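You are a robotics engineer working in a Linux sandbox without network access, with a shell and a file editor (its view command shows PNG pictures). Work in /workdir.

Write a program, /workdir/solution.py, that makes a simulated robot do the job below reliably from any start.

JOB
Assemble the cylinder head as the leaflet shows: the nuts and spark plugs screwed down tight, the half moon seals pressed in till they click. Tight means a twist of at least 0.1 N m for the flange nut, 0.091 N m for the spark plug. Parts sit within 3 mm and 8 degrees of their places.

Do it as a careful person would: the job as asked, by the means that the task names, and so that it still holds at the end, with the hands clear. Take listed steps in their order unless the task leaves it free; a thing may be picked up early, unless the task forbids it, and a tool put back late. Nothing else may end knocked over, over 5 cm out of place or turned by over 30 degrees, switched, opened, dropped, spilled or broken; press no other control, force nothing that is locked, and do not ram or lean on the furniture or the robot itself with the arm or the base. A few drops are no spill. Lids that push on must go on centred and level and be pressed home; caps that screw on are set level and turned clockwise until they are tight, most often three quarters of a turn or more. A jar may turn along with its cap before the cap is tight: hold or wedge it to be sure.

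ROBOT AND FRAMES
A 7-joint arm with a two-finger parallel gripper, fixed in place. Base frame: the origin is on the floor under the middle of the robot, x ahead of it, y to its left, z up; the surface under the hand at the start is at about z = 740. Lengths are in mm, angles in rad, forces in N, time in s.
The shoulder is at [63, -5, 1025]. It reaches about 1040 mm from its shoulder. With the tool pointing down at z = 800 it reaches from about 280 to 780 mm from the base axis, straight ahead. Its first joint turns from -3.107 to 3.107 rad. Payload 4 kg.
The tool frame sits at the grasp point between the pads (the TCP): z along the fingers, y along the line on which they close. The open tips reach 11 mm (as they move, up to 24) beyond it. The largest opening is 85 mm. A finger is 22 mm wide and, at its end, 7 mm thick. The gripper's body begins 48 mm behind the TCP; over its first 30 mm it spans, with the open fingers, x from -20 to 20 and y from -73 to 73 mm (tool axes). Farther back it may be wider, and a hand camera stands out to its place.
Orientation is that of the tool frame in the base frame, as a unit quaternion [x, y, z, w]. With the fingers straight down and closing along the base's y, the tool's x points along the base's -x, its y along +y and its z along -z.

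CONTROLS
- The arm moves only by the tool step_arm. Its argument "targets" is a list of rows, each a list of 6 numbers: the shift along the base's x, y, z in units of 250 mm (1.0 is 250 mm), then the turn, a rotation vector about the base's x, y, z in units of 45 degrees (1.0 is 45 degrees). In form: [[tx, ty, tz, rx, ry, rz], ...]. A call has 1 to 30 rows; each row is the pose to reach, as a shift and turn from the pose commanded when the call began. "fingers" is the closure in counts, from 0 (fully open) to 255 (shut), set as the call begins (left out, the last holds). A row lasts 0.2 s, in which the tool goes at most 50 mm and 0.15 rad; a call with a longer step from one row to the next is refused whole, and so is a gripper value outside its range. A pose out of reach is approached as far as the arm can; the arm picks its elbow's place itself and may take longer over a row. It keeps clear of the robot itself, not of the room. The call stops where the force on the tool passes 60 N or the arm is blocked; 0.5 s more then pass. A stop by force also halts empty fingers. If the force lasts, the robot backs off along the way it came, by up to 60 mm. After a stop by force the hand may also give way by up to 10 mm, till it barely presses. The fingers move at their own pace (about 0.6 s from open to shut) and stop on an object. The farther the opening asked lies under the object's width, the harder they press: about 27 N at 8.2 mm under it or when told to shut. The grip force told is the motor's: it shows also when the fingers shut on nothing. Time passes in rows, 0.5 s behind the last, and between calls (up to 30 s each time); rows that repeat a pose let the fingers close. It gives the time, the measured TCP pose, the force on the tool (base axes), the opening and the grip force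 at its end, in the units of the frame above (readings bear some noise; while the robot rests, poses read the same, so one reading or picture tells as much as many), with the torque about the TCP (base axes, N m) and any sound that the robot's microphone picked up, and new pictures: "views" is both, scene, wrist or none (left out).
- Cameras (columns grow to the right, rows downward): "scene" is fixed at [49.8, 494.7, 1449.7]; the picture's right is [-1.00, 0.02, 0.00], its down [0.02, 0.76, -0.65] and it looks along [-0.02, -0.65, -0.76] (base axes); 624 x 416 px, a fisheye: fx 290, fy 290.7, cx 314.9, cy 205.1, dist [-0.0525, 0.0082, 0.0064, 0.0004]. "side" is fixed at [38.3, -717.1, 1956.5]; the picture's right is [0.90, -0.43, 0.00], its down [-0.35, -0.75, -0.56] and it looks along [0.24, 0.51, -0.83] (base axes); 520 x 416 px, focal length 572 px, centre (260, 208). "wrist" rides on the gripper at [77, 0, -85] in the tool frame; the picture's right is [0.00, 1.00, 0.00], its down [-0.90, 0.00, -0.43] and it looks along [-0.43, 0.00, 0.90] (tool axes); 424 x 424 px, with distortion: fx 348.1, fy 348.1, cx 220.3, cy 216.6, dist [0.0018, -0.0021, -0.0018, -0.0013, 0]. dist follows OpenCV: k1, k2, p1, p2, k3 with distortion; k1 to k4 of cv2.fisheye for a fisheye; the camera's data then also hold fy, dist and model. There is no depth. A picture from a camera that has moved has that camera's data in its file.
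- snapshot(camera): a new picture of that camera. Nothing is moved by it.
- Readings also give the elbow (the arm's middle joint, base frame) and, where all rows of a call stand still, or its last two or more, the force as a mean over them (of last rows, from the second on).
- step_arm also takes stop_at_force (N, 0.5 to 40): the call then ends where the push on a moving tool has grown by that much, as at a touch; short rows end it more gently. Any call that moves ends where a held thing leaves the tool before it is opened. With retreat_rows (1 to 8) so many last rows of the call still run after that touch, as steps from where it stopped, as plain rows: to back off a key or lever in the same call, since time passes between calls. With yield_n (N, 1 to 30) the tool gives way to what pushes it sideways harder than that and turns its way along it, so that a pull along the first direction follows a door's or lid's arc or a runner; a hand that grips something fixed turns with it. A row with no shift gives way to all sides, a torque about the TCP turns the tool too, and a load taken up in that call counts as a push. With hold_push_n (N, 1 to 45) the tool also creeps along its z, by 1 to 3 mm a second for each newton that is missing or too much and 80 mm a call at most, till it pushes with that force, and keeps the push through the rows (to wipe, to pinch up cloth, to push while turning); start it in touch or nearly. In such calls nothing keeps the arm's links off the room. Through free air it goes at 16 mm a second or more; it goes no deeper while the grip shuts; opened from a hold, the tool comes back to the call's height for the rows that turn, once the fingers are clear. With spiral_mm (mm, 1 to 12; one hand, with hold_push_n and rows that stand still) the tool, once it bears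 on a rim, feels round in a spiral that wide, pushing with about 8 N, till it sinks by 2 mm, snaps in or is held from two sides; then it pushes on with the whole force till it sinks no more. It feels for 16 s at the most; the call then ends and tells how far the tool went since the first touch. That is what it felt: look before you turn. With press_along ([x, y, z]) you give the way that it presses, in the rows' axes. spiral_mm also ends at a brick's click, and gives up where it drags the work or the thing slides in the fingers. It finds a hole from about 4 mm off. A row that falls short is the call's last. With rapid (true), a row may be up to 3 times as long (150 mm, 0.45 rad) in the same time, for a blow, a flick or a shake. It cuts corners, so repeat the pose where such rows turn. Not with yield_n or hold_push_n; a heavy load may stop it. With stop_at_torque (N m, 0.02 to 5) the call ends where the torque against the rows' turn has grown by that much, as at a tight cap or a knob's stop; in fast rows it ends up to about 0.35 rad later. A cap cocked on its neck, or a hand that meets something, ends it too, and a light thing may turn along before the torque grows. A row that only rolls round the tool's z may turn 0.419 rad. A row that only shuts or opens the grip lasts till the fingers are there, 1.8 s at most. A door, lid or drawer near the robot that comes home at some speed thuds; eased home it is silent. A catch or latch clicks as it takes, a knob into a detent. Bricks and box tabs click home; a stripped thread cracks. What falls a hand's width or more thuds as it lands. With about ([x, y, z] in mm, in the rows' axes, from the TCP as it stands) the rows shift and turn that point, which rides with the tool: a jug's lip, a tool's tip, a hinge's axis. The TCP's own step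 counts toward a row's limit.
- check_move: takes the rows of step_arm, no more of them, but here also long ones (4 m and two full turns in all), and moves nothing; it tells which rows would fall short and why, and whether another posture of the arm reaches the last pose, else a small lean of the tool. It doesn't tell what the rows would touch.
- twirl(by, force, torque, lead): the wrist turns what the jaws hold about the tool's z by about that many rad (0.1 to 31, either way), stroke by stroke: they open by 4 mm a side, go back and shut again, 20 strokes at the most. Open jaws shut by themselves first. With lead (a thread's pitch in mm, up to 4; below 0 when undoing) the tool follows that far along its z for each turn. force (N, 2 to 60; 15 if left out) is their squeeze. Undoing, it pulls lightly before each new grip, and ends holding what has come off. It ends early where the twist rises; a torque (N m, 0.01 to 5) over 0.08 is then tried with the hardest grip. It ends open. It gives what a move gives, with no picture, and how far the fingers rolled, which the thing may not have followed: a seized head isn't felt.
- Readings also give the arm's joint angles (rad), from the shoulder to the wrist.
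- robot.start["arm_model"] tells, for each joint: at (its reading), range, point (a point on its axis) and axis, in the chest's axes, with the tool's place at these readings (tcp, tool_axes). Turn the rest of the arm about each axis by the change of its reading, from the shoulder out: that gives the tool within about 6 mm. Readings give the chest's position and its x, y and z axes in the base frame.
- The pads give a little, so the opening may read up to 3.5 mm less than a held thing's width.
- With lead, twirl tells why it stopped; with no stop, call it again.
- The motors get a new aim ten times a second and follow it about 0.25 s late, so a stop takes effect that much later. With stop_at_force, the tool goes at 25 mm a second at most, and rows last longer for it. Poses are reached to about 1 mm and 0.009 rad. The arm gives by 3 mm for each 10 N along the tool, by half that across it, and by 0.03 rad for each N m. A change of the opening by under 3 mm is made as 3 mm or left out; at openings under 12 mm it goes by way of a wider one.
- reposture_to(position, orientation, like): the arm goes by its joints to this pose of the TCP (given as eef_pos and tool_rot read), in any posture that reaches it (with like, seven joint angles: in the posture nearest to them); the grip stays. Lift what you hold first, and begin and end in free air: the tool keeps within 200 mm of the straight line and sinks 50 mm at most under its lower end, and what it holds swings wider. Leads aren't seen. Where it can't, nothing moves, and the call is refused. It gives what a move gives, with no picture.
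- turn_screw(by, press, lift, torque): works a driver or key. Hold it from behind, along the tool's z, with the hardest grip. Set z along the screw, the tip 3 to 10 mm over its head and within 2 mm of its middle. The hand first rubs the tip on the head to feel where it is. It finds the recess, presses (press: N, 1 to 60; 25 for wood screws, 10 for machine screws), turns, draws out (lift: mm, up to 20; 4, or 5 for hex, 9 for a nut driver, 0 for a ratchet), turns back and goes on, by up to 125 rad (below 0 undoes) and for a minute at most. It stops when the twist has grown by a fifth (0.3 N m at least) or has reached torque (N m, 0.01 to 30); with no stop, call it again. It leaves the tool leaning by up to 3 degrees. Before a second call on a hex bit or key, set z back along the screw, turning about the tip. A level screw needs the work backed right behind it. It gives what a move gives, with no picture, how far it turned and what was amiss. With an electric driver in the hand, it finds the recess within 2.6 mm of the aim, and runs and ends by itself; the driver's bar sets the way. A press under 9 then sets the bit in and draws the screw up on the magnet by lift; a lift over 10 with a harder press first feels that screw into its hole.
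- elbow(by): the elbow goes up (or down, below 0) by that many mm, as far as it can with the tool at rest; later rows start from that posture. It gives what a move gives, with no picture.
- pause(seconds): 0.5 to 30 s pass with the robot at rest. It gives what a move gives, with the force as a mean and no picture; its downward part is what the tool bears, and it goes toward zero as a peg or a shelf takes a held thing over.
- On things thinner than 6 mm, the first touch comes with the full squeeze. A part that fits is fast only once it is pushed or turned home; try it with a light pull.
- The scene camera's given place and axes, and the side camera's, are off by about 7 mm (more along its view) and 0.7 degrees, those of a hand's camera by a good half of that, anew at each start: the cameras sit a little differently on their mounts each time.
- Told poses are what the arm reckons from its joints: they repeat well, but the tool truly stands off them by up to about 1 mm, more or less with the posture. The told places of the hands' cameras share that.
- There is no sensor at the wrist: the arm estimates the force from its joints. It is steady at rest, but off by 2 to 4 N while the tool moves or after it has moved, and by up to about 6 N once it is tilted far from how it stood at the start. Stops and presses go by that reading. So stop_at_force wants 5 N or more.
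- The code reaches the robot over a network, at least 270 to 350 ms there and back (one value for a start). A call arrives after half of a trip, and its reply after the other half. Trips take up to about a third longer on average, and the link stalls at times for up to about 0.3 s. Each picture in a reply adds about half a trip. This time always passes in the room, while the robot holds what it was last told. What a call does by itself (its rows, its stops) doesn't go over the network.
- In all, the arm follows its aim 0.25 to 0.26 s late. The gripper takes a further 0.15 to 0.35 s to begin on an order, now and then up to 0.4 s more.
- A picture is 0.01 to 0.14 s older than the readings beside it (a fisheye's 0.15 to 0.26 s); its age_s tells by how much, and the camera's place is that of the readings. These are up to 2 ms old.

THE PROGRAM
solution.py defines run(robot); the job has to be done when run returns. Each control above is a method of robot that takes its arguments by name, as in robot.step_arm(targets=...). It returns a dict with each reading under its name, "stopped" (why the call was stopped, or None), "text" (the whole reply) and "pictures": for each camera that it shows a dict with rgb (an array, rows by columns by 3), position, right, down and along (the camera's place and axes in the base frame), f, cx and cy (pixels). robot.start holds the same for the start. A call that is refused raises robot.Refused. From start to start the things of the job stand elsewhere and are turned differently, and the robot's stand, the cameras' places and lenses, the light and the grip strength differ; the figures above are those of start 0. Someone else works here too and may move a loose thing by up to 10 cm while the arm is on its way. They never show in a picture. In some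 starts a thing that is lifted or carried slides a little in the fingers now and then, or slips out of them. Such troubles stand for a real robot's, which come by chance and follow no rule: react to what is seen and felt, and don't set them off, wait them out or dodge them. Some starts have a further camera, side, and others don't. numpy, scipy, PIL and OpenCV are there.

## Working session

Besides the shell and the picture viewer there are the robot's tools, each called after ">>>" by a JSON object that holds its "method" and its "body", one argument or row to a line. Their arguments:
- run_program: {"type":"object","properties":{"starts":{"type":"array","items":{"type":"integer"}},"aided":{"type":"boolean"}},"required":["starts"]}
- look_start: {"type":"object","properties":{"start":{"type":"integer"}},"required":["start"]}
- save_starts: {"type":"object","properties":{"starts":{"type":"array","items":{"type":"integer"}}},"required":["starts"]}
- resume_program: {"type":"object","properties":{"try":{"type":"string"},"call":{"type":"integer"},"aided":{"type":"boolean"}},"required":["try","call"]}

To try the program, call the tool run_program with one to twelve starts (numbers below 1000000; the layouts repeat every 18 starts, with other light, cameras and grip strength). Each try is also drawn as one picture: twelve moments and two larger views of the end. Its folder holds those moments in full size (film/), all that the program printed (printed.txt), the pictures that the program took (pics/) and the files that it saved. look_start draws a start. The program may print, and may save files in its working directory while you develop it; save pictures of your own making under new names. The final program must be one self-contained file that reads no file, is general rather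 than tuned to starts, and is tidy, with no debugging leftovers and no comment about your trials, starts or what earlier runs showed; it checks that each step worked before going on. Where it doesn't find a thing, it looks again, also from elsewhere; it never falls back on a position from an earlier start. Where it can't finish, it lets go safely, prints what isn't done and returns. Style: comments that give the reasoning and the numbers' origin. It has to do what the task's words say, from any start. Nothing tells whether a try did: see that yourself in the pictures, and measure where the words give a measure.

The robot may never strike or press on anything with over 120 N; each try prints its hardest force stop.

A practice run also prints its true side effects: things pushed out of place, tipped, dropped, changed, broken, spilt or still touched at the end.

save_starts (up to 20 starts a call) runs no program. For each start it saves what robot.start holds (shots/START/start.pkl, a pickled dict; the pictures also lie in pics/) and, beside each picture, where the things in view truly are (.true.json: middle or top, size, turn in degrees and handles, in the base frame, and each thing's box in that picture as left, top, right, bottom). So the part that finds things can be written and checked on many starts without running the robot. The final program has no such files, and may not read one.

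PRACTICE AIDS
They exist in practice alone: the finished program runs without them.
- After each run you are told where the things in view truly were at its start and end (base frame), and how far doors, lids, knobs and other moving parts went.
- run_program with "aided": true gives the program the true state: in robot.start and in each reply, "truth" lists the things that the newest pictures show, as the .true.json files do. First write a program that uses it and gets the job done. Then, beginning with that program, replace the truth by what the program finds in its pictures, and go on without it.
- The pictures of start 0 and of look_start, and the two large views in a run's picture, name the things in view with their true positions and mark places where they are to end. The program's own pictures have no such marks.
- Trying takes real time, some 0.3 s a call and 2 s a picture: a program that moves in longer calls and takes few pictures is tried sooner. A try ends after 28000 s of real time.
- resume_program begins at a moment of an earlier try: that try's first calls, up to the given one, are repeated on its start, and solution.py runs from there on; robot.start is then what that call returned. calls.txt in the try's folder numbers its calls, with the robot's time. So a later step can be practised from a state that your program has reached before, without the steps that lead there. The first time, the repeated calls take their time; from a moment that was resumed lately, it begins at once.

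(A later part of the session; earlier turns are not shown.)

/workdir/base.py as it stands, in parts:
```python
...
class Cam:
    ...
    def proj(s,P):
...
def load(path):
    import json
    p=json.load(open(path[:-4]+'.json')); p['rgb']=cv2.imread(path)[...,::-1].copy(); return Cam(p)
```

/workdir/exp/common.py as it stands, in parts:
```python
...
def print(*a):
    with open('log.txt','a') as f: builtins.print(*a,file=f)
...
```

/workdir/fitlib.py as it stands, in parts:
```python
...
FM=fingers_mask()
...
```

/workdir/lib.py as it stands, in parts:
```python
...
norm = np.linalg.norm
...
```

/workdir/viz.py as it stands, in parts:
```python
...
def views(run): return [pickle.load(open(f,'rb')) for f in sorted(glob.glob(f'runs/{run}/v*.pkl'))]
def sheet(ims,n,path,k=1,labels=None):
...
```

```bash
cd /workdir && cat build.py base.py viz.py exp/common.py exp/e2.py && cat fithead.py && cat fitlib.py
```

```text
import sys,glob
parts=[open(f).read() for f in sorted(glob.glob('/workdir/src/[a-y]_*.py'))]
lib=''.join(parts)
open('/workdir/lib.py','w').write(lib)
main=open(sys.argv[1]).read() if len(sys.argv)>1 else open('/workdir/src/z_run.py').read()
open('/workdir/solution.py','w').write(lib+main)
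import numpy as np, cv2
from scipy.spatial.transform import Rotation as Rot

def unit(v):
    v=np.asarray(v,float); return v/np.linalg.norm(v)

class Cam:
    def __init__(s,p):
        s.rgb=p.get('rgb'); s.c=np.array(p['position'],float)
        M=np.array([p['right'],p['down'],p['along']],float)
        u,_,v=np.linalg.svd(M); s.R=u@v
        s.K=np.array([[p['f'],0,p['cx']],[0,p.get('fy',p['f']),p['cy']],[0,0,1.]])
        s.model=p.get('model'); s.d=np.array(p.get('dist',[0,0,0,0,0]),float)
    def proj(s,P):
        P=np.asarray(P,float); sh=P.shape[:-1]; Q=(P.reshape(-1,3)-s.c)@s.R.T
        if s.model=='fisheye':
            r=np.hypot(Q[:,0],Q[:,1])+1e-9; t=np.arctan2(r,Q[:,2]); k=s.d
            td=t*(1+k[0]*t**2+k[1]*t**4+k[2]*t**6+k[3]*t**8); x=Q[:,0]/r*td; y=Q[:,1]/r*td
        else:
            x0=Q[:,0]/Q[:,2]; y0=Q[:,1]/Q[:,2]; r2=x0*x0+y0*y0; k=s.d
            g=1+k[0]*r2+k[1]*r2**2+k[4]*r2**3
            x=x0*g+2*k[2]*x0*y0+k[3]*(r2+2*x0*x0); y=y0*g+k[2]*(r2+2*y0*y0)+2*k[3]*x0*y0
        return np.stack([x*s.K[0,0]+s.K[0,2],y*s.K[1,1]+s.K[1,2]],-1).reshape(sh+(2,))
    def ray(s,uv):
        uv=np.asarray(uv,float); sh=uv.shape[:-1]; q=uv.reshape(-1,1,2)
        n=(cv2.fisheye.undistortPoints(q,s.K,s.d) if s.model=='fisheye' else cv2.undistortPoints(q,s.K,s.d)).reshape(-1,2)
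        d=np.c_[n,np.ones(len(n))]@s.R
        return (d/np.linalg.norm(d,axis=1,keepdims=True)).reshape(sh+(3,))
    def at(s,uv,z):
        d=s.ray(uv); return s.c+d*((z-s.c[2])/d[...,2:3])

def tri(obs):
    A=np.zeros((3,3));b=np.zeros(3)
    for c,uv in obs:
        d=c.ray(uv); M=np.eye(3)-np.outer(d,d); A+=M; b+=M@c.c
    return np.linalg.solve(A,b)

def load(path):
    import json
    p=json.load(open(path[:-4]+'.json')); p['rgb']=cv2.imread(path)[...,::-1].copy(); return Cam(p)
from base import *
import pickle,glob
def views(run): return [pickle.load(open(f,'rb')) for f in sorted(glob.glob(f'runs/{run}/v*.pkl'))]
def sheet(ims,n,path,k=1,labels=None):
    ims=[cv2.resize(np.ascontiguousarray(i),None,fx=k,fy=k,interpolation=cv2.INTER_CUBIC) if k!=1 else np.ascontiguousarray(i).copy() for i in ims]
    h=max(i.shape[0] for i in ims); w=max(i.shape[1] for i in ims)
    out=np.zeros((h*((len(ims)+n-1)//n),w*n,3),np.uint8)
    for j,i in enumerate(ims):
        if i.ndim==2: i=np.dstack([i]*3)
        if labels is not None: cv2.putText(i,str(labels[j]),(3,14),0,.5,(255,0,0),1,cv2.LINE_AA)
        out[j//n*h:j//n*h+i.shape[0],j%n*w:j%n*w+i.shape[1]]=i
    cv2.imwrite(path,out[...,::-1])
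import pickle
from lib import *
N=[0]
import builtins
def print(*a):
    with open('log.txt','a') as f: builtins.print(*a,file=f)
def keep(a,tag):
    N[0]+=1; pickle.dump(dict(a.reply,tag=tag),open(f'v{N[0]:03d}.pkl','wb'))
CAM=np.array([76.8,0,-84.55]); AX=unit([-.4305,0,.9026])
def lookpose(target,dist,yaw,pitch,roll=0):
    R=heading(yaw,pitch,roll); return pose(np.asarray(target,float)-dist*R@AX-R@CAM,R)
def look(a,target,dist,yaw,pitch,over=0,tag='',**k):
    T=lookpose(target,dist,rad(yaw),rad(pitch))
    if strain(T)==np.inf: print('skip',tag,yaw,pitch,posture(T)); return
    if abs(a.joints[2])>.5:
        t=a.reply['clock']; P=a.T; a.note(a.robot.elbow(by=300)); print('elbow',a.reply['clock']-t,a.joints,np.round(a.T[:3,3]-P[:3,3],1),[l for l in a.reply['text'].split('\n') if l.split(':')[0] not in a.reply])
    ok=a.follow(a.swing_path(T,over),rest=1,views='wrist',**k); keep(a,tag)
    print(tag,ok,np.round(a.T[:3,3]-T[:3,3],1),a.joints,np.round(posture(T),2),a.reply['clock'])

import sys; sys.path[:0]=['/workdir','/workdir/exp']
from common import *
def run(robot):
    a=Arm(robot); keep(a,'start')
    h=[t for t in robot.start['truth'] if t['name']=='cylinder head'][0]
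    H=pose([*h['centre'][:2],740],rot(Z*rad(h['yaw']))); haz=np.degrees(np.arctan2(H[1,3],H[0,3]-60))
    az0=np.degrees(to_polar(a.T)[0]); s=1 if az0>0 else -1
    P=lambda az,r:[60+r*np.cos(rad(az)),r*np.sin(rad(az)),740]
    for az in np.array([90,54,18,-18,-54,-90])*s: look(a,P(az,370),450,az+180,-10,over=1060,tag='ring1')
    for az in haz-np.array([56,28,0,-28,-56])*s: look(a,P(az,670),440,az+180,-24,over=1060,tag='ring2')
    left=np.sign(H[:2,0]@[-np.sin(rad(haz)),np.cos(rad(haz))])
    for x,dy,p in ((60,100,0),(70,0,-18),(-70,0,8),(-60,-100,0)):
        look(a,apply(H,[x*left*s,0,85]),290,haz+180+dy*s,p,over=0,tag='cal')
from fitlib import *
P0=dict(L=158,W=80,zs=46,yc=24,ox=156,oy=53,ix=147,iy=45,zr=100,zf=72,bx=60,by=-62,bz=65,bR=14,br=6,t1=47,t2=103,tr=15,tx=75,th=9,ty=34,tz=88,sr=10,sy=25,sz=124,str=4,gx=5,gy=33,nr=15)
def head(P,eye):
    g=type('P',(),P); E=[];B=[]; y=g.yc
    E+=[line([-g.L,-g.W,g.zs],[g.L,-g.W,g.zs],40)]
    B+=[([-g.L,-g.W,0],[g.L,g.W,g.zs]),([-g.ox,y-g.oy,0],[g.ox,y+g.oy,g.zf])]
    for s in (-1,1):
        E+=[line([s*g.L,-g.W,g.zs],[s*g.L,y-g.oy,g.zs],8)]
        for a,b in ((g.ox,g.oy),(g.ix,g.iy)):
            E+=[line([-a,y+s*b,g.zr],[a,y+s*b,g.zr],40,.02)]+[line([s*a,y+k*g.nr,g.zr],[s*a,y+k*b,g.zr],6) for k in (-1,1)]
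            E+=[arc([s*a,y,g.zr],g.nr,8,(0,1,0),(0,0,-1),0,np.pi)]
        B+=[([-g.ox,y+min(s*g.iy,s*g.oy),0],[g.ox,y+max(s*g.iy,s*g.oy),g.zr])]
        x0,x1=sorted([s*g.ix,s*g.ox]); B+=[([x0,y-g.oy,0],[x1,y+g.oy,g.zr-g.nr]),([x0,y-g.oy,0],[x1,y-g.nr,g.zr]),([x0,y+g.nr,0],[x1,y+g.oy,g.zr])]
        E+=[arc([s*g.bx,g.by,g.bz],g.bR,20),arc([s*g.bx,g.by,g.bz],g.br,14),arc([s*g.t1,y,g.zf],g.tr,24),arc([s*g.t2,y,g.zf],g.tr,24)]
        E+=[line([s*g.gx,y-g.gy,g.zf],[s*g.gx,y+g.gy,g.zf],12),line([-g.gx,y+s*g.gy,g.zf],[g.gx,y+s*g.gy,g.zf],3,.25)]
        x=s*g.tx; B+=[([x-g.th,y-g.ty,0],[x+g.th,y+g.ty,g.tz-g.sr])]
        for k in (-1,1):
            E+=[line([x+j*g.th,y+k*g.sr,g.tz],[x+j*g.th,y+k*g.ty,g.tz],5) for j in (-1,1)]+[line([x-g.th,y+k*b,g.tz],[x+g.th,y+k*b,g.tz],4,.15) for b in (g.sr,g.ty)]
            E+=[arc([x+k*g.th,y,g.tz],g.sr,6,(0,1,0),(0,0,-1),0,np.pi)]
            y0,y1=sorted([y+k*g.sr,y+k*g.ty]); B+=[([x-g.th,y0,0],[x+g.th,y1,g.tz]),([x-3,y+k*g.sy-3,0],[x+3,y+k*g.sy+3,g.sz])]
            E+=[arc([x,y+k*g.sy,g.sz],g.str,10),sil([x,y+k*g.sy,g.tz],[x,y+k*g.sy,g.sz],g.str,eye,6)]
    return np.vstack(E),B
if __name__=='__main__':
    V=views('004_start9'); C=[Cam(v['pictures']['wrist']) for v in V[4:20]]
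    free=[k for k in P0 if k not in('W','zr')]
    x,P,R,t,K=bundle(C,head,P0,free,[443,21,740,0,0,np.radians(-87.5)])
    print(x[:3],np.degrees(x[3:6]),x[6:9],1e3*x[9:12]); print({k:round(float(v),2) for k,v in P.items()})
    pickle.dump((x,P),open('tmp/head9.pkl','wb'))
    sheet([overlay(K[i],head,P,R,t) for i in (5,8,11,15)],2,'tmp/a.png')
from viz import *
from scipy.optimize import least_squares
from scipy.ndimage import map_coordinates
np.set_printoptions(precision=2,suppress=True,linewidth=200)
M0=np.array([[0,1,0],[-.9026,0,-.4305],[-.4305,0,.9026]]); T0=np.array([76.8,0,-84.55])
def rv(v): return Rot.from_rotvec(v).as_matrix()
def line(a,b,n,m=.08):
    a=np.array(a,float);b=np.array(b,float); t=np.linspace(m,1-m,n)[:,None]; return np.c_[a+(b-a)*t,np.tile(unit(b-a),(n,1))]
def arc(c,r,n,u=(1,0,0),v=(0,1,0),a0=0,a1=2*np.pi):
    t=a0+(a1-a0)*(np.arange(n)+.5)[:,None]/n;u=np.array(u,float);v=np.array(v,float)
    return np.c_[np.array(c)+r*(np.cos(t)*u+np.sin(t)*v),-np.sin(t)*u+np.cos(t)*v]
def hidden(P,c,boxes,e=.5):
    d=c-P; d[np.abs(d)<1e-9]=1e-9; h=np.zeros(len(P),bool)
    for lo,hi in boxes:
        a=(np.array(lo)+e-P)/d;b=(np.array(hi)-e-P)/d
        t0=np.minimum(a,b).max(1);t1=np.maximum(a,b).min(1); h|=(t1>np.maximum(t0,0))&(t0<1)
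    return h
def mounted(c,x):
    import copy
    k=copy.copy(c); k.R=rv(x[3:6])@c.R; k.c=c.c+c.R.T@(M0@x[:3]); return k
def fingers_mask():
    m=np.zeros((424,424),np.uint8)
    cv2.fillPoly(m,[np.array([[0,335],[60,272],[105,270],[112,330],[75,424],[0,424]]),np.array([[424,335],[385,270],[345,270],[342,330],[380,424],[424,424]])],1)
    return m>0
FM=fingers_mask()
def search(img,uv,n,w):
    s=np.arange(-w-1,w+1.01,.5); t=np.c_[-n[:,1],n[:,0]]
    pr=0
    for k in (-1,0,1):
        q=(uv[:,None]+k*t[:,None]+s[None,:,None]*n[:,None]).astype(np.float32)
        pr=pr+cv2.remap(img,q[...,0],q[...,1],cv2.INTER_CUBIC,borderMode=cv2.BORDER_REPLICATE)/3
    g=np.linalg.norm(pr[:,2:]-pr[:,:-2],axis=2); s=s[1:-1]
    pk=(g[:,1:-1]>=g[:,2:])&(g[:,1:-1]>g[:,:-2])
    sc=np.where(pk,np.sqrt(g[:,1:-1])*np.exp(-.5*(s[1:-1]/(w*.7))**2),0); i=sc.argmax(1)+1; r=np.arange(len(uv))
    a,b,c=g[r,i-1],g[r,i],g[r,i+1]
    return s[i]+.25*(a-c)/np.minimum(a-2*b+c,-1e-6),np.where(sc.max(1)>0,b,0)
def bundle(C,model,P0,free,pose0,mount0=np.zeros(6),ws=(10,7,5,3,3,2,2,2),fitmount=True,perview=0,mask=True,posefree=(0,1,2,3,4,5),thr=8):
    """model(P,eye)->(edges Nx6, boxes)"""
    imgs=[cv2.GaussianBlur(c.rgb.astype(np.float32),(0,0),.6) for c in C]
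    x0=np.r_[pose0,mount0,[P0[k] for k in free],np.zeros(6*len(C) if perview else 0)]; x=x0.copy(); nf=len(free)
    def un(x):
        P=dict(P0); P.update(zip(free,x[12:12+nf])); R=rv([0,0,x[5]])@rv([0,x[4],0])@rv([x[3],0,0])
        K=[mounted(c,x[6:12]+(x[12+nf+6*i:18+nf+6*i] if perview else 0)) for i,c in enumerate(C)]
        return P,R,x[:3],K
    sig=np.r_[[ (50 if i<3 else 1) if i in posefree else (1e-3 if i<3 else 1e-6) for i in range(6)],np.array([5,5,5,.01,.01,.01])*(1 if fitmount else 1e-4),[3]*nf,np.tile([.25,.25,.25,.001,.001,.001],len(C))*perview if perview else []]
    for it,w in enumerate(ws):
        P,R,t,K=un(x); obs=[]
        for k,img in zip(K,imgs):
            eye=R.T@(k.c-t); E,B=model(P,eye); X=E[:,:3]@R.T+t; uv=k.proj(X); d=k.proj(X+E[:,3:]@R.T*.5)-uv
            ok=~hidden(E[:,:3],eye,B)&(uv>5).all(1)&(uv<419).all(1)&((X-k.c)@k.R[2]>30)&(np.linalg.norm(d,axis=1)>.15*.5)
            if mask: ok[ok]&=~FM[uv[ok,1].astype(int),uv[ok,0].astype(int)]
            i=np.flatnonzero(ok); n=np.c_[-d[i,1],d[i,0]]; n/=np.linalg.norm(n,axis=1,keepdims=True)
            if len(i)==0: obs.append((i,uv[i],n,np.zeros(0))); continue
            s,g=search(img,uv[i],n,w); m=g>thr
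            obs.append((i[m],(uv[i]+s[:,None]*n)[m],n[m],np.minimum(g[m]/25,1)))
        def res(x,raw=False):
            P,R,t,K=un(x); out=[]
            for k,(i,q,n,g) in zip(K,obs):
                E,_=model(P,R.T@(k.c-t)); out.append(((k.proj(E[i,:3]@R.T+t)-q)*n).sum(1)*(1 if raw else np.sqrt(g)))
            if raw: return out
            r=np.concatenate(out); f=max(w/5,.4); r=np.sign(r)*f*np.sqrt(np.log1p((r/f)**2))
            return np.r_[r/.5,(x-x0)/sig*np.where((np.arange(len(x))>=12)&(it<2),30,1)]
        x=least_squares(res,x,x_scale=sig,max_nfev=4).x
    r=res(x,True); print('med',np.array([np.median(abs(a)) if len(a) else 0 for a in r]))
    P,R,t,K=un(x); return x,P,R,t,K
def overlay(k,model,P,R,t,z=2,crop=None):
    eye=R.T@(k.c-t); E,B=model(P,eye); E=E[~hidden(E[:,:3],eye,B)]; uv=k.proj(E[:,:3]@R.T+t); im=k.rgb
    if crop:
        c=np.clip(k.proj(t).astype(int),crop,424-crop); im=im[c[1]-crop:c[1]+crop,c[0]-crop:c[0]+crop]; uv=uv-(c-crop)
    im=cv2.resize(im,None,fx=z,fy=z,interpolation=cv2.INTER_CUBIC)
    for u in uv:
        if np.abs(u).max()<1e3: cv2.circle(im,tuple(np.round(((u+.5)*z-.5)*16).astype(int)),14,(255,0,0),-1,cv2.LINE_AA,4)
    return im
def sil(a,b,r,eye,n):
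    a=np.array(a,float);b=np.array(b,float);ax=unit(b-a); e=eye-a; e=e-ax*(e@ax); d=np.linalg.norm(e); e/=d; s=np.cross(ax,e); c=min(r/d,.99)
    return np.vstack([line(a+o,b+o,n,.15) for o in (r*(c*e+k*np.sqrt(1-c*c)*s) for k in (-1,1))])
```

```bash
cd /workdir && cat ov.txt | cut -c1-260 | head -120; cat runs/007_start9/log.txt; ls runs runs/007_start9 runs/007_start9/* | head -80; python -c "
import pickle; x,P=pickle.load(open('tmp/head9b.pkl','rb'))[:2]; print({k:round(float(v),1) for k,v in P.items()})"
```

```text
== 0 [455.6, 295.4, 1032.6] [-0.001, 1.0, 0.0, -0.001] [0.511, 0.468, -0.209, 1.302, 0.096, 1.382, 2.426] [-0.3, 0.1, 1024.8] ['scene', 'wrist', 'side'] [  49.8  494.7 1449.7] 348.1 (424, 424, 3)
    bucket tappet [404.0, 292.0, 761.0] [28.0, 28.0, 24.0] -95.0 0 [749.0, 773.0] 
    bucket tappet [406.0, 336.0, 761.0] [28.0, 28.0, 24.0] -175.0 0 [749.0, 773.0] 
    bucket tappet [451.0, 296.0, 761.0] [28.0, 28.0, 24.0] 65.0 0 [749.0, 773.0] 
    bucket tappet [475.0, 357.0, 761.0] [28.0, 28.0, 24.0] -95.0 0 [749.0, 773.0] 
    cam bearing cap [284.0, -329.0, 749.0] [18.0, 68.0, 18.0] 0.0 0 [740.0, 758.0] 
    cam bearing cap [532.0, -311.0, 758.0] [18.0, 68.0, 18.0] -112.0 0 [749.0, 767.0] 
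    camshaft [450.0, -235.0, 781.0] [240.0, 57.0, 57.0] 0.0 0 [752.0, 809.0] 
    cylinder head [389.0, 34.0, 803.0] [316.0, 160.0, 126.0] 97.0 0 [740.0, 865.0] 
    flange nut [374.0, -426.0, 745.0] [17.0, 17.0, 11.0] -72.0 0 [740.0, 751.0] 
    flange nut [456.0, -331.0, 754.0] [17.0, 17.0, 11.0] -54.0 0 [749.0, 760.0] 
    flange nut [541.0, -83.0, 745.0] [17.0, 17.0, 11.0] 86.0 0 [740.0, 751.0] 
    flange nut [577.0, -358.0, 754.0] [17.0, 17.0, 11.0] -117.0 0 [749.0, 760.0] 
    half moon seal [524.0, 219.0, 748.0] [15.0, 35.0, 18.0] -94.0 90 [740.0, 755.0] 
    half moon seal [581.0, 113.0, 749.0] [15.0, 35.0, 18.0] 129.0 0 [740.0, 758.0] 
    spark plug [329.0, 299.0, 782.0] [17.0, 18.0, 69.0] -95.0 0 [748.0, 817.0] 
    spark plug [335.0, 369.0, 782.0] [17.0, 18.0, 69.0] -95.0 0 [748.0, 817.0] 
== 1 [206.4, -314.5, 1105.9] [0.0, 1.0, 0.0, 0.0] [-1.108, 0.079, 0.035, 1.583, -0.003, 1.478, -1.997] [0.0, -0.1, 1024.7] ['scene', 'wrist', 'side'] [ 404.5 -647.4 1449.7] 348.1 (424, 424, 3)
    bucket tappet [515.0, 75.0, 761.0] [28.0, 28.0, 24.0] -90.0 0 [749.0, 773.0] 
    bucket tappet [534.0, 120.0, 761.0] [28.0, 28.0, 24.0] -21.0 0 [749.0, 773.0] 
    bucket tappet [580.0, 75.0, 761.0] [28.0, 28.0, 24.0] -90.0 0 [749.0, 773.0] 
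    bucket tappet [580.0, 145.0, 761.0] [28.0, 28.0, 24.0] -90.0 0 [749.0, 773.0] 
    cam bearing cap [426.0, -555.0, 758.0] [18.0, 68.0, 18.0] 161.0 0 [749.0, 767.0] 
    cam bearing cap [693.0, -523.0, 756.0] [18.0, 68.0, 18.0] -47.0 12 [740.0, 771.0] 
    camshaft [550.0, -435.0, 781.0] [240.0, 57.0, 57.0] 0.0 0 [752.0, 809.0] 
    cylinder head [542.0, -174.0, 803.0] [316.0, 160.0, 126.0] -71.0 0 [740.0, 865.0] 
    flange nut [386.0, -341.0, 745.0] [17.0, 17.0, 11.0] -3.0 0 [740.0, 751.0] 
    flange nut [470.0, -601.0, 747.0] [17.0, 17.0, 11.0] -14.0 96 [736.0, 759.0] 
    flange nut [505.0, -663.0, 745.0] [17.0, 17.0, 11.0] -143.0 0 [740.0, 751.0] 
    flange nut [590.0, -529.0, 754.0] [17.0, 17.0, 11.0] 135.0 0 [749.0, 760.0] 
    half moon seal [382.0, 57.0, 749.0] [15.0, 35.0, 18.0] 11.0 0 [740.0, 758.0] 
    half moon seal [634.0, 98.0, 758.0] [15.0, 35.0, 18.0] 31.0 0 [749.0, 766.0] 
    spark plug [440.0, 75.0, 782.0] [17.0, 18.0, 69.0] -90.0 0 [748.0, 817.0] 
    spark plug [440.0, 145.0, 782.0] [17.0, 18.0, 69.0] -90.0 0 [748.0, 817.0] 
== 2 [71.7, 369.4, 1093.5] [0.0, 1.0, -0.001, 0.0] [1.524, 0.138, -0.014, 1.557, 0.002, 1.449, 1.604] [0.1, -0.1, 1024.7] ['scene', 'wrist', 'side'] [  54.9  501.8 1289.6] 348.1 (424, 424, 3)
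    bucket tappet [227.0, 559.0, 761.0] [28.0, 28.0, 24.0] 41.0 0 [749.0, 773.0] 
    bucket tappet [272.0, 619.0, 761.0] [28.0, 28.0, 24.0] -45.0 0 [749.0, 773.0] 
    bucket tappet [276.0, 523.0, 761.0] [28.0, 28.0, 24.0] -45.0 0 [749.0, 773.0] 
    bucket tappet [322.0, 569.0, 761.0] [28.0, 28.0, 24.0] -45.0 0 [749.0, 773.0] 
    cam bearing cap [728.0, 46.0, 758.0] [18.0, 68.0, 18.0] -73.0 0 [749.0, 767.0] 
    cam bearing cap [738.0, -53.0, 749.0] [18.0, 68.0, 18.0] 104.0 0 [740.0, 758.0] 
    camshaft [661.0, 187.0, 781.0] [240.0, 57.0, 57.0] 45.0 0 [752.0, 809.0] 
    cylinder head [470.0, 350.0, 803.0] [316.0, 160.0, 126.0] -83.0 0 [740.0, 865.0] 
    flange nut [597.0, 13.0, 745.0] [17.0, 17.0, 11.0] -170.0 0 [740.0, 751.0] 
    flange nut [682.0, 119.0, 754.0] [17.0, 17.0, 11.0] 134.0 0 [749.0, 760.0] 
    flange nut [754.0, 204.0, 754.0] [17.0, 17.0, 11.0] -124.0 0 [749.0, 760.0] 
    flange nut [797.0, 3.0, 745.0] [17.0, 17.0, 11.0] 76.0 0 [740.0, 751.0] 
    half moon seal [169.0, 650.0, 749.0] [15.0, 35.0, 18.0] 151.0 0 [740.0, 758.0] 
    half moon seal [356.0, 741.0, 749.0] [15.0, 35.0, 18.0] 175.0 0 [740.0, 758.0] 
    spark plug [173.0, 520.0, 782.0] [17.0, 18.0, 69.0] -45.0 0 [748.0, 817.0] 
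    spark plug [223.0, 470.0, 782.0] [17.0, 18.0, 69.0] -45.0 0 [748.0, 817.0] 
== 3 [282.0, 363.4, 1029.7] [0.0, 1.0, 0.0, 0.0] [0.995, 0.3, -0.033, 1.553, 0.01, 1.288, 2.112] [0.0, -0.1, 1024.7] ['scene', 'wrist', 'side'] [ 394.5 -645.3 1452.1] 348.1 (424, 424, 3)
    bucket tappet [405.0, 330.0, 761.0] [28.0, 28.0, 24.0] 56.0 0 [749.0, 773.0] 
    bucket tappet [415.0, 260.0, 761.0] [28.0, 28.0, 24.0] -92.0 0 [749.0, 773.0] 
    bucket tappet [468.0, 286.0, 761.0] [28.0, 28.0, 24.0] -102.0 0 [749.0, 773.0] 
    bucket tappet [481.0, 329.0, 761.0] [28.0, 28.0, 24.0] -92.0 0 [749.0, 773.0] 
    cam bearing cap [396.0, -332.0, 758.0] [18.0, 68.0, 18.0] -99.0 0 [749.0, 767.0] 
    cam bearing cap [409.0, -447.0, 749.0] [18.0, 68.0, 18.0] 140.0 0 [740.0, 758.0] 
    camshaft [450.0, -235.0, 781.0] [240.0, 57.0, 57.0] 0.0 0 [752.0, 809.0] 
    cylinder head [410.0, -17.0, 803.0] [316.0, 160.0, 126.0] -92.0 0 [740.0, 865.0] 
    flange nut [338.0, -370.0, 754.0] [17.0, 17.0, 11.0] -40.0 0 [749.0, 760.0] 
    flange nut [495.0, -307.0, 754.0] [17.0, 17.0, 11.0] 150.0 0 [749.0, 760.0] 
    flange nut [533.0, -463.0, 745.0] [17.0, 17.0, 11.0] -12.0 0 [740.0, 751.0] 
    flange nut [543.0, 66.0, 745.0] [17.0, 17.0, 11.0] -79.0 0 [740.0, 751.0] 
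    half moon seal [275.0, 236.0, 749.0] [15.0, 35.0, 18.0] 38.0 0 [740.0, 758.0] 
    half moon seal [422.0, 199.0, 750.0] [15.0, 35.0, 18.0] -178.0 29 [734.0, 766.0] 
    spark plug [340.0, 262.0, 782.0] [17.0, 18.0, 69.0] -92.0 0 [748.0, 817.0] 
    spark plug [342.0, 332.0, 782.0] [17.0, 18.0, 69.0] -92.0 0 [748.0, 817.0] 
== 4 [121.0, -443.5, 1047.6] [0.0, 1.0, 0.0, 0.0] [-1.426, 0.339, 0.016, 1.438, -0.005, 1.365, -1.7] [0.1, 0.1, 1024.9] ['scene', 'wrist', 'side'] [ 217.6 -648.  1448.3] 348.1 (424, 424, 3)
    bucket tappet [555.0, -161.0, 761.0] [28.0, 28.0, 24.0] -141.0 0 [749.0, 773.0] 
    bucket tappet [595.0, -212.0, 761.0] [28.0, 28.0, 24.0] -141.0 0 [749.0, 773.0] 
    bucket tappet [600.0, -146.0, 761.0] [28.0, 28.0, 24.0] -71.0 0 [749.0, 773.0] 
    bucket tappet [647.0, -193.0, 761.0] [28.0, 28.0, 24.0] 86.0 0 [749.0, 773.0] 
    cam bearing cap [-33.0, -604.0, 749.0] [18.0, 68.0, 18.0] -147.0 0 [740.0, 758.0] 
    cam bearing cap [131.0, -407.0, 749.0] [18.0, 68.0, 18.0] 161.0 90 [740.0, 758.0] 
    camshaft [223.0, -555.0, 781.0] [240.0, 57.0, 57.0] -45.0 0 [752.0, 809.0] 
    cylinder head [410.0, -382.0, 803.0] [316.0, 160.0, 126.0] 64.0 0 [740.0, 865.0] 
    flange nut [40.0, -709.0, 745.0] [17.0, 17.0, 11.0] 69.0 0 [740.0, 751.0] 
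    flange nut [129.0, -607.0, 754.0] [17.0, 17.0, 11.0] -30.0 0 [749.0, 760.0] 
    flange nut [245.0, -790.0, 745.0] [17.0, 17.0, 11.0] 83.0 0 [740.0, 751.0] 
    flange nut [257.0, -687.0, 754.0] [17.0, 17.0, 11.0] -1.0 0 [749.0, 760.0] 
    half moon seal [458.0, -79.0, 749.0] [15.0, 35.0, 18.0] -139.0 0 [740.0, 758.0] 
    half moon seal [750.0, -193.0, 750.0] [15.0, 35.0, 18.0] 153.0 35 [733.0, 767.0] 
    spark plug [508.0, -103.0, 782.0] [17.0, 18.0, 69.0] -141.0 0 [748.0, 817.0] 
    spark plug [562.0, -59.0, 782.0] [17.0, 18.0, 69.0] -141.0 0 [748.0, 817.0] 
== 5 [470.0, 185.5, 1052.3] [0.0, 1.0, -0.001, 0.0] [0.009, 0.414, -0.634, 1.401, 0.244, 1.407, 2.499] [0.1, 0.1, 1024.7] ['scene', 'wrist', 'side'] [  46.6  646.2 1449.5] 348.1 (424, 424, 3)
    bucket tappet [365.0, 245.0, 761.0] [28.0, 28.0, 24.0] -90.0 0 [749.0, 773.0] 
    bucket tappet [370.0, 191.0, 761.0] [28.0, 28.0, 24.0] 26.0 0 [749.0, 773.0] 
    bucket tappet [430.0, 175.0, 761.0] [28.0, 28.0, 24.0] -90.0 0 [749.0, 773.0] 
    bucket tappet [430.0, 245.0, 761.0] [28.0, 28.0, 24.0] -90.0 0 [749.0, 773.0] 
    cam bearing cap [290.0, -569.0, 749.0] [18.0, 68.0, 18.0] 7.0 0 [740.0, 758.0] 
    cam bearing cap [494.0, -424.0, 758.0] [18.0, 68.0, 18.0] -30.0 0 [749.0, 767.0] 
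    camshaft [400.0, -335.0, 781.0] [240.0, 57.0, 57.0] 0.0 0 [752.0, 809.0] 
    cylinder head [358.0, -60.0, 803.0] [316.0, 160.0, 126.0] -97.0 0 [740.0, 865.0] 
    flange nut [407.0, -550.0, 745.0] [17.0, 17.0, 11.0] -136.0 0 [740.0, 751.0] 
    flange nut [435.0, -431.0, 754.0] [17.0, 17.0, 11.0] 78.0 0 [749.0, 760.0] 
    flange nut [512.0, -175.0, 745.0] [17.0, 17.0, 11.0] -156.0 0 [740.0, 751.0] 
    flange nut [553.0, -512.0, 745.0] [17.0, 17.0, 11.0] -66.0 0 [740.0, 751.0] 
    half moon seal [216.0, 234.0, 749.0] [15.0, 35.0, 18.0] 180.0 0 [740.0, 758.0] 
    half moon seal [570.0, 148.0, 749.0] [15.0, 35.0, 18.0] -15.0 180 [740.0, 757.0] 
    spark plug [290.0, 175.0, 782.0] [17.0, 18.0, 69.0] -90.0 0 [748.0, 817.0] 
    spark plug [290.0, 245.0, 782.0] [17.0, 18.0, 69.0] -90.0 0 [748.0, 817.0] 
== 6 [543.2, 8.6, 1008.5] [0.0, 1.0, 0.001, 0.0] [-0.503, 0.602, -0.908, 1.382, 0.469, 1.381, 2.737] [0.2, -0.1, 1024.8] ['scene', 'wrist', 'side'] [ 398.3  494.  1450.7] 348.1 (424, 424, 3)
    bucket tappet [191.0, 537.0, 761.0] [28.0, 28.0, 24.0] -45.0 0 [749.0, 773.0] 
    bucket tappet [221.0, 504.0, 761.0] [28.0, 28.0, 24.0] -145.0 0 [749.0, 773.0] 
    bucket tappet [237.0, 583.0, 761.0] [28.0, 28.0, 24.0] -45.0 0 [749.0, 773.0] 
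    bucket tappet [278.0, 548.0, 761.0] [28.0, 28.0, 24.0] 56.0 0 [749.0, 773.0] 
    cam bearing cap [791.0, 160.0, 758.0] [18.0, 68.0, 18.0] 137.0 0 [749.0, 767.0] 
    cam bearing cap [837.0, 119.0, 754.0] [18.0, 68.0, 18.0] -126.0 9 [740.0, 769.0] 
    camshaft [626.0, 152.0, 781.0] [240.0, 57.0, 57.0] 45.0 0 [752.0, 809.0] 
    cylinder head [486.0, 321.0, 803.0] [316.0, 160.0, 126.0] -45.0 0 [740.0, 865.0] 
    flange nut [469.0, 55.0, 745.0] [17.0, 17.0, 11.0] -19.0 0 [740.0, 751.0] 
    flange nut [599.0, -56.0, 745.0] [17.0, 17.0, 11.0] -34.0 0 [740.0, 751.0] 
    flange nut [629.0, 82.0, 754.0] [17.0, 17.0, 11.0] -54.0 0 [749.0, 760.0] 
    flange nut [752.0, 81.0, 754.0] [17.0, 17.0, 11.0] -2.0 0 [749.0, 760.0] 
    half moon seal [150.0, 383.0, 749.0] [15.0, 35.0, 18.0] 64.0 0 [740.0, 758.0] 
    half moon seal [338.0, 717.0, 749.0] [15.0, 35.0, 18.0] 164.0 0 [740.0, 758.0] 
    spark plug [138.0, 484.0, 782.0] [17.0, 18.0, 69.0] -45.0 0 [748.0, 817.0] 
    spark plug [187.0, 435.0, 782.0] [17.0, 18.0, 69.0] -45.0 0 [748.0, 817.0] 
== 7 [444.7, -117.0, 1115.5] [0.0, 1.0, 0.0, 0.0] [-0.026, 0.209, 0.354, 1.407, -0.073, 1.538, -2.766] [-0.0, 0.1, 1025.0] ['scene', 'wrist', 'side'] [ 403.9 -498.6 1448.9] 348.1 (424, 424, 3)
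ring1 True [-0.3  0.5 -0. ] [-2.384  0.316 -1.089  1.574  0.335  1.257 -0.309] [-1.57  0.16  0.    1.6   0.    1.21 -0.  ] 3.4
elbow 1.6 [-2.279  0.262 -0.909  1.576  0.25   1.236 -0.23 ] [0.  0.  0.3] []
ring1 True [ 0.5 -0.5 -0.2] [-1.747  0.319 -1.082  1.571  0.339  1.258 -0.311] [-0.94  0.16  0.    1.6  -0.    1.21  0.  ] 7.5
elbow 1.6999999999999993 [-1.639  0.262 -0.894  1.574  0.246  1.234 -0.225] [-0.5 -0.2  0.2] []
ring1 True [ 0.5  0.7 -0.5] [-1.11   0.309 -1.066  1.576  0.332  1.251 -0.309] [-0.31  0.16  0.    1.6   0.    1.21 -0.  ] 11.6
elbow 1.5999999999999996 [-1.025  0.264 -0.916  1.578  0.257  1.234 -0.241] [-0.5 -0.2  0.4] []
ring1 True [-0.5  0.   0.3] [-0.494  0.318 -1.084  1.569  0.333  1.264 -0.302] [ 0.31  0.16  0.    1.6   0.    1.21 -0.  ] 15.6
elbow 1.5999999999999996 [-0.379  0.26  -0.887  1.573  0.239  1.239 -0.215] [ 0.2 -0.1 -0.2] []
ring1 True [-0.3 -0.1 -0.3] [ 0.127  0.307 -1.079  1.581  0.321  1.244 -0.3  ] [ 0.94  0.16  0.    1.6   0.    1.21 -0.  ] 19.8
elbow 1.5999999999999979 [ 0.237  0.255 -0.892  1.583  0.236  1.223 -0.218] [ 0.6 -0.1 -0.2] []
ring1 True [-0.7 -0.3  0.5] [ 0.763  0.316 -1.089  1.574  0.342  1.258 -0.314] [ 1.57  0.16  0.    1.6   0.    1.21 -0.  ] 23.8
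elbow 1.5999999999999979 [ 0.871  0.258 -0.901  1.578  0.251  1.236 -0.23 ] [0.8 0.  0.1] []
ring2 True [ 0.4  0.1 -0.6] [ 0.719  0.586 -0.593  1.152  0.415  1.084 -0.251] [ 1.03  0.52  0.    1.17 -0.    1.03  0.  ] 28.6
elbow 1.5 [ 0.763  0.569 -0.503  1.155  0.346  1.068 -0.211] [-0.5  0.2  0. ] []
ring2 True [ 0.3 -0.3  0.5] [ 0.351  0.546 -0.356  1.155  0.251  1.059 -0.161] [ 0.54  0.52  0.    1.17 -0.    1.03  0.  ] 32.8
ring2 True [-0.1  0.2  0. ] [-0.07   0.527 -0.215  1.171  0.136  1.033 -0.079] [ 0.05  0.52  0.    1.17  0.    1.03 -0.  ] 35.8
ring2 True [-0.4 -0.1  0. ] [-0.487  0.515 -0.087  1.178  0.054  1.026 -0.033] [-0.43  0.52  0.    1.17 -0.    1.03  0.  ] 38.7
ring2 True [-0.3  0.2 -0.1] [-0.883  0.515  0.072  1.171 -0.044  1.04   0.033] [-0.92  0.52  0.    1.17  0.    1.03 -0.  ] 41.5
cal True [ 0.  -0.2 -0. ] [-0.155  0.236  0.096  1.735 -0.028  1.169 -1.433] [-0.22  0.24  0.    1.73  0.    1.17 -1.47] 45.0
cal True [ 0.4 -0.  -0.3] [-0.281  0.017 -0.091  2.026 -0.098  0.792  0.298] [-0.19  0.01  0.    2.03 -0.11  0.8   0.31] 49.0
cal True [0.  0.4 0.1] [ 0.065  0.52  -0.208  1.354  0.075  1.414 -0.215] [ 0.19  0.51  0.    1.36 -0.02  1.41 -0.13] 51.2
cal True [ 0.2 -0.4  0.1] [-0.154  0.305 -0.634  1.709  0.197  1.19   1.269] [0.33 0.24 0.   1.72 0.   1.17 1.47] 54.9
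runs/007_start9/calls.txt
runs/007_start9/film.png
runs/007_start9/log.txt
runs/007_start9/printed.txt
runs/007_start9/solution.py
runs/007_start9/v001.pkl
runs/007_start9/v002.pkl
runs/007_start9/v003.pkl
runs/007_start9/v004.pkl
runs/007_start9/v005.pkl
runs/007_start9/v006.pkl
runs/007_start9/v007.pkl
runs/007_start9/v008.pkl
runs/007_start9/v009.pkl
runs/007_start9/v010.pkl
runs/007_start9/v011.pkl
runs/007_start9/v012.pkl
runs/007_start9/v013.pkl
runs/007_start9/v014.pkl
runs/007_start9/v015.pkl
runs/007_start9/v016.pkl

runs:
002_start1
003_start9
004_start9
005_start0
006_start0
006_start1
006_start2
006_start3
006_start4
006_start5
006_start6
006_start7
006_start8
007_start10
007_start11
007_start12
007_start13
007_start14
007_start15
007_start16
007_start17
007_start9

runs/007_start9:
calls.txt
film
film.png
log.txt
pics
printed.txt
solution.py
v001.pkl
v002.pkl
v003.pkl
v004.pkl
v005.pkl
v006.pkl
v007.pkl
v008.pkl
v009.pkl
v010.pkl
v011.pkl
v012.pkl
v013.pkl
v014.pkl
v015.pkl
v016.pkl

runs/007_start9/film:
00_0s.png
01_8s.png
02_13s.png
03_13s.png
04_20s.png
05_25s.png
06_33s.png
07_39s.png
{'L': 157.9, 'W': 80.0, 'zs': 45.7, 'yc': 23.5, 'ox': 155.1, 'oy': 52.7, 'ix': 146.8, 'iy': 46.2, 'zr': 98.8, 'zf': 73.9, 'bx': 60.0, 'by': -62.4, 'bz': 66.3, 'bR': 14.1, 'br': 6.1, 't1': 46.8, 't2': 103.2, 'tr': 14.5, 'tx': 74.9, 'th': 9.1, 'ty': 34.0, 'tz': 99.0, 'sr': 10.3, 'sy': 25.0, 'sz': 125.5, 'str': 3.6, 'gx': 4.0, 'gy': 31.7, 'nr': 14.2}
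```

View /workdir/start0/pics/000_scene.png

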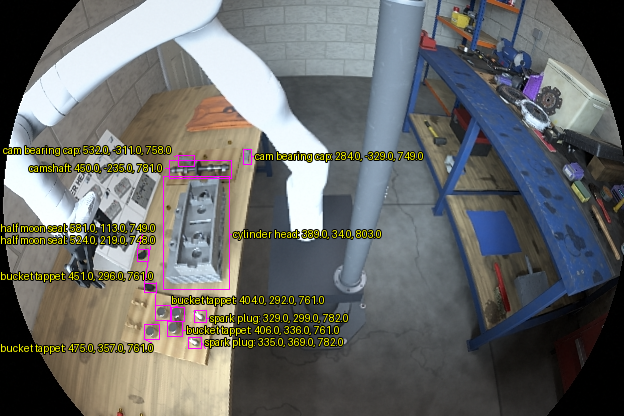

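```bash
cd /workdir && python -c "
from viz import *
V=views('006_start1')
sheet([v['pictures']['wrist']['rgb'] for v in V],4,'tmp/a.png',1,[v['tag'] for v in V])
print(V[3]['truth'][0]); print(V[3]['text']); print({k:v for k,v in V[3]['pictures']['wrist'].items() if k!='rgb'})
"
```

```text
{'name': 'cylinder head', 'centre': [542.0, -174.0, 803.0], 'size': [316.0, 160.0, 126.0], 'yaw': -71.0, 'tilt': 0, 'foot_top_z': [740.0, 865.0]}
clock: 8.6
eef_pos: [468.3, -132.3, 1077.0]
tool_rot: [0.984, -0.154, 0.089, 0.012]
ft_force: [0.6, 0.5, -0.3]
ft_torque: [-0.07, 0.24, -0.01]
grip_width: 85.3
gripper_force: 0.2
joint angles: [-0.686, 0.183, -0.442, 1.592, 0.089, 1.206, -0.079]
elbow: [112.9, -51.1, 1439.0]
joints allow a turn about the tool's z of: [2.967, -4.014]
chest position: [0.0, -0.1, 1024.7]
chest axes: [[1.0, 0.0001, 0.0], [-0.0001, 1.0, 0.0], [0.0, 0.0, 1.0]]
{'position': array([ 526.5, -151.5, 1173.6]), 'right': array([-0.3051, -0.9523, -0.0048]), 'down': array([-0.919 ,  0.2931,  0.2636]), 'along': array([-0.2496,  0.0849, -0.9647]), 'f': 348.1, 'cx': 220.3, 'cy': 216.6, 'fy': 348.1, 'dist': array([ 0.0018, -0.0021, -0.0018, -0.0013,  0.    ]), 'model': 'radial', 'age_s': 0.094}
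```

View /workdir/tmp/a.png

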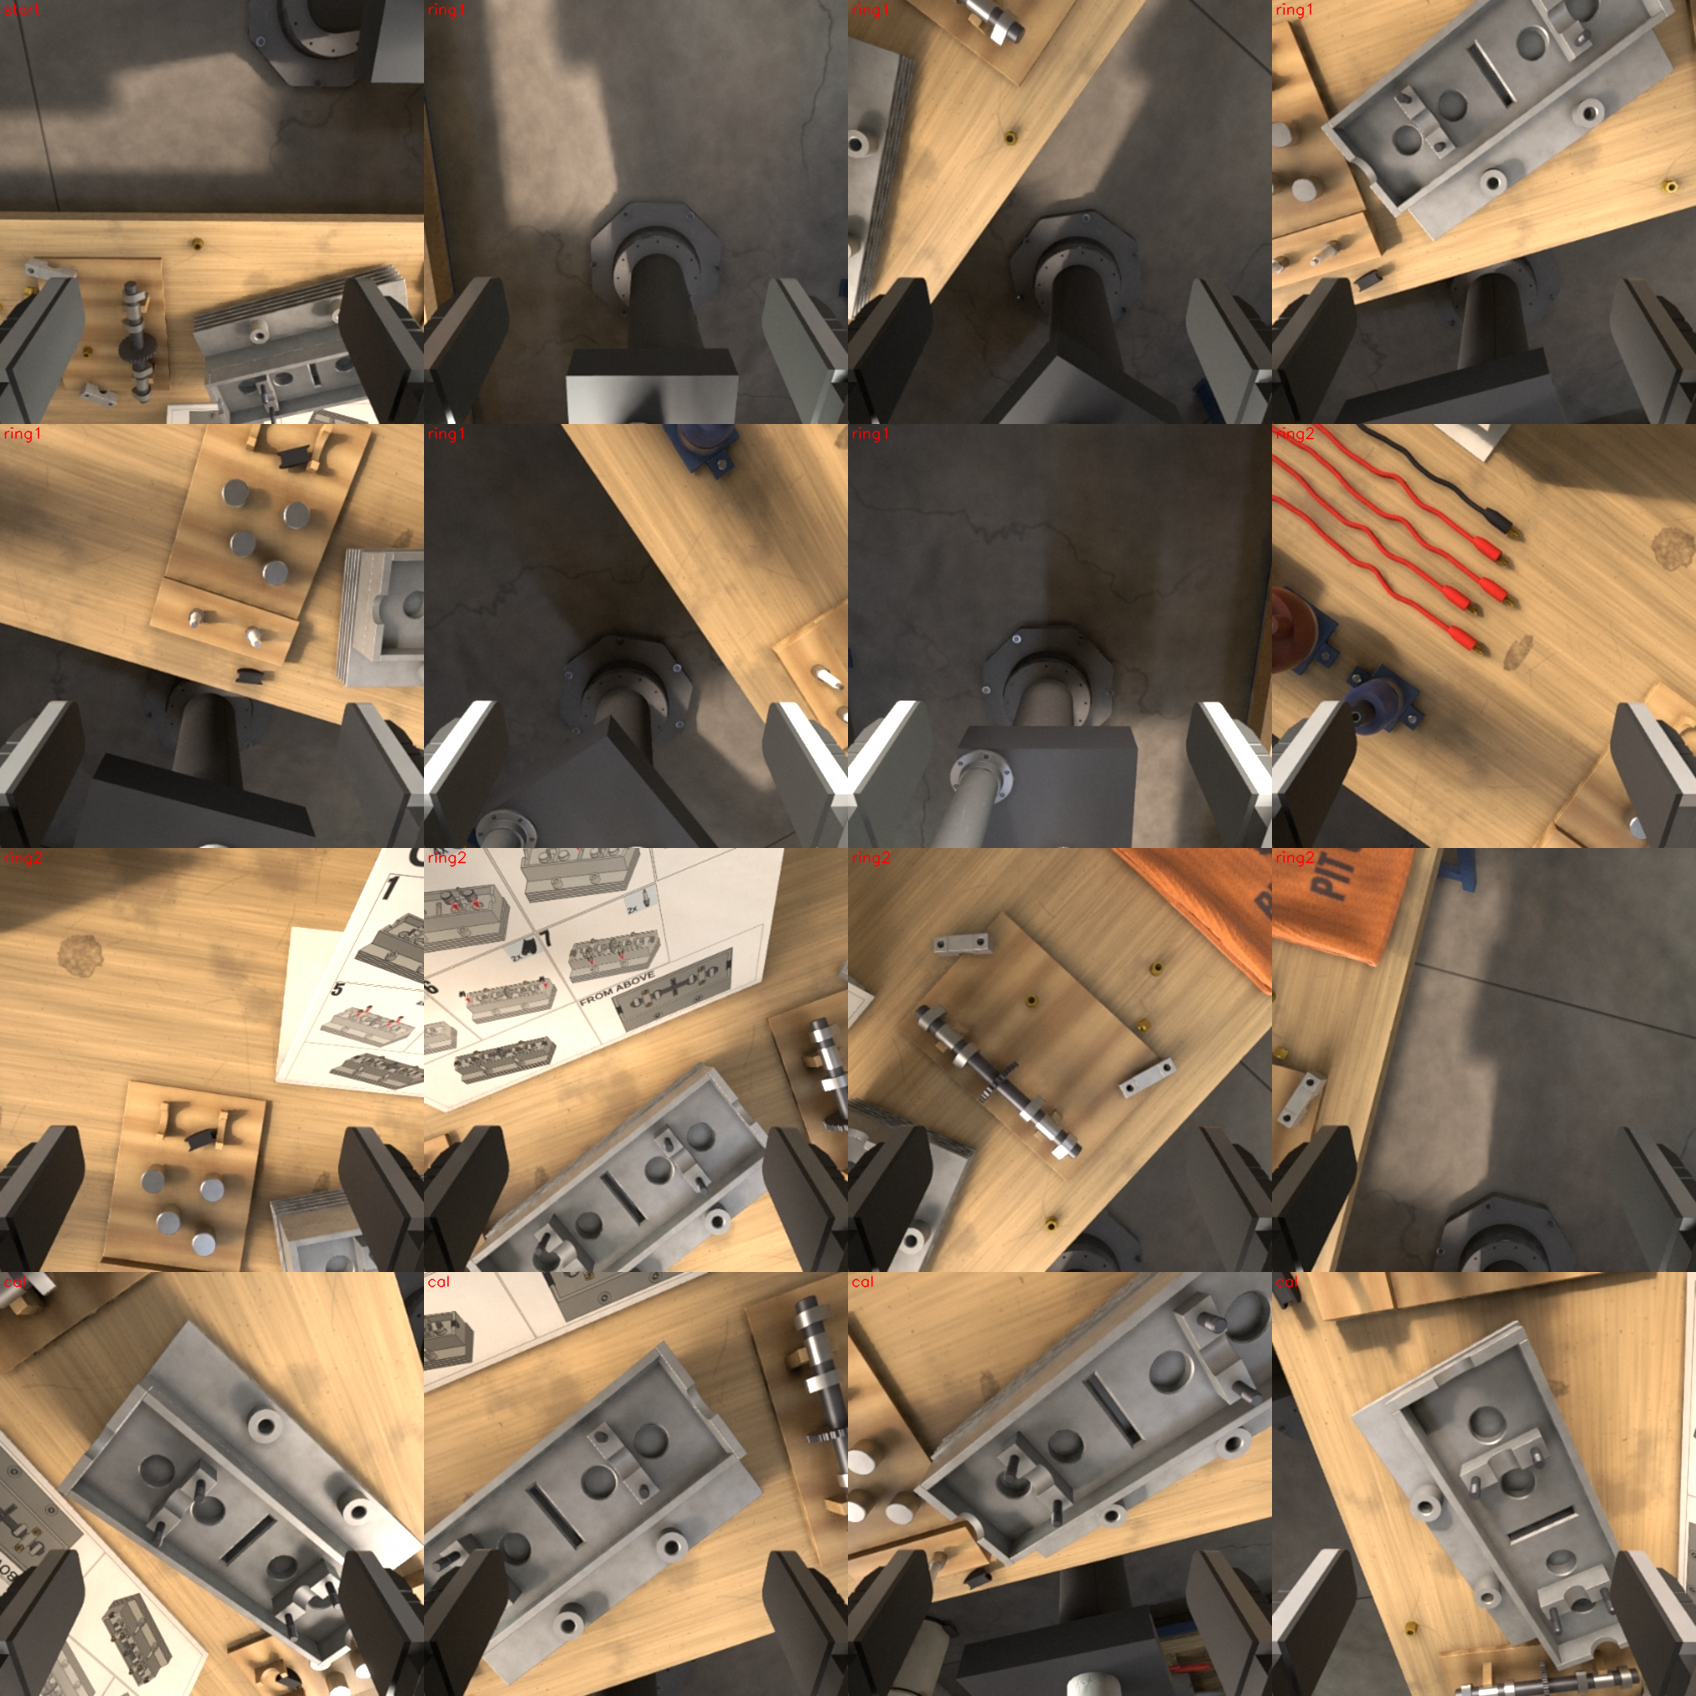

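```bash
cd /workdir && cat > mosaic.py <<'E'
from fitlib import *
import sys
def runname(s): return f'006_start{s}' if s<9 else f'007_start{s}'
def mosaic(s,z=745,k=2.0):
    V=views(runname(s))
    xs=np.arange(1000,-150,-k); ys=np.arange(950,-950,-k)
    P=np.stack([*np.meshgrid(xs,ys,indexing='ij'),np.full((len(xs),len(ys)),z)],-1)
    out=np.zeros(P.shape,np.uint8); best=np.zeros(P.shape[:2])
    for v in V[1:12]:
        c=Cam(v['pictures']['wrist']); uv=c.proj(P).astype(np.float32)
        d=P-c.c; d/=np.linalg.norm(d,axis=2,keepdims=True)
        ok=cv2.remap((~cv2.dilate(FM.astype(np.uint8),np.ones((9,9))).astype(bool)).astype(np.uint8),uv[...,0],uv[...,1],0)*(d@c.R[2]>.6)
        w=ok*-d[...,2]; im=cv2.remap(c.rgb,uv[...,0],uv[...,1],1); m=w>best; out[m]=im[m]; best[m]=w[m]
    return out
if __name__=='__main__':
    for j in range(3):
        sheet([mosaic(s) for s in range(6*j,6*j+6)],2,f'tmp/m{j}.png',1,list(range(6*j,6*j+6)))
E
python mosaic.py
```

```text
(no output)
```

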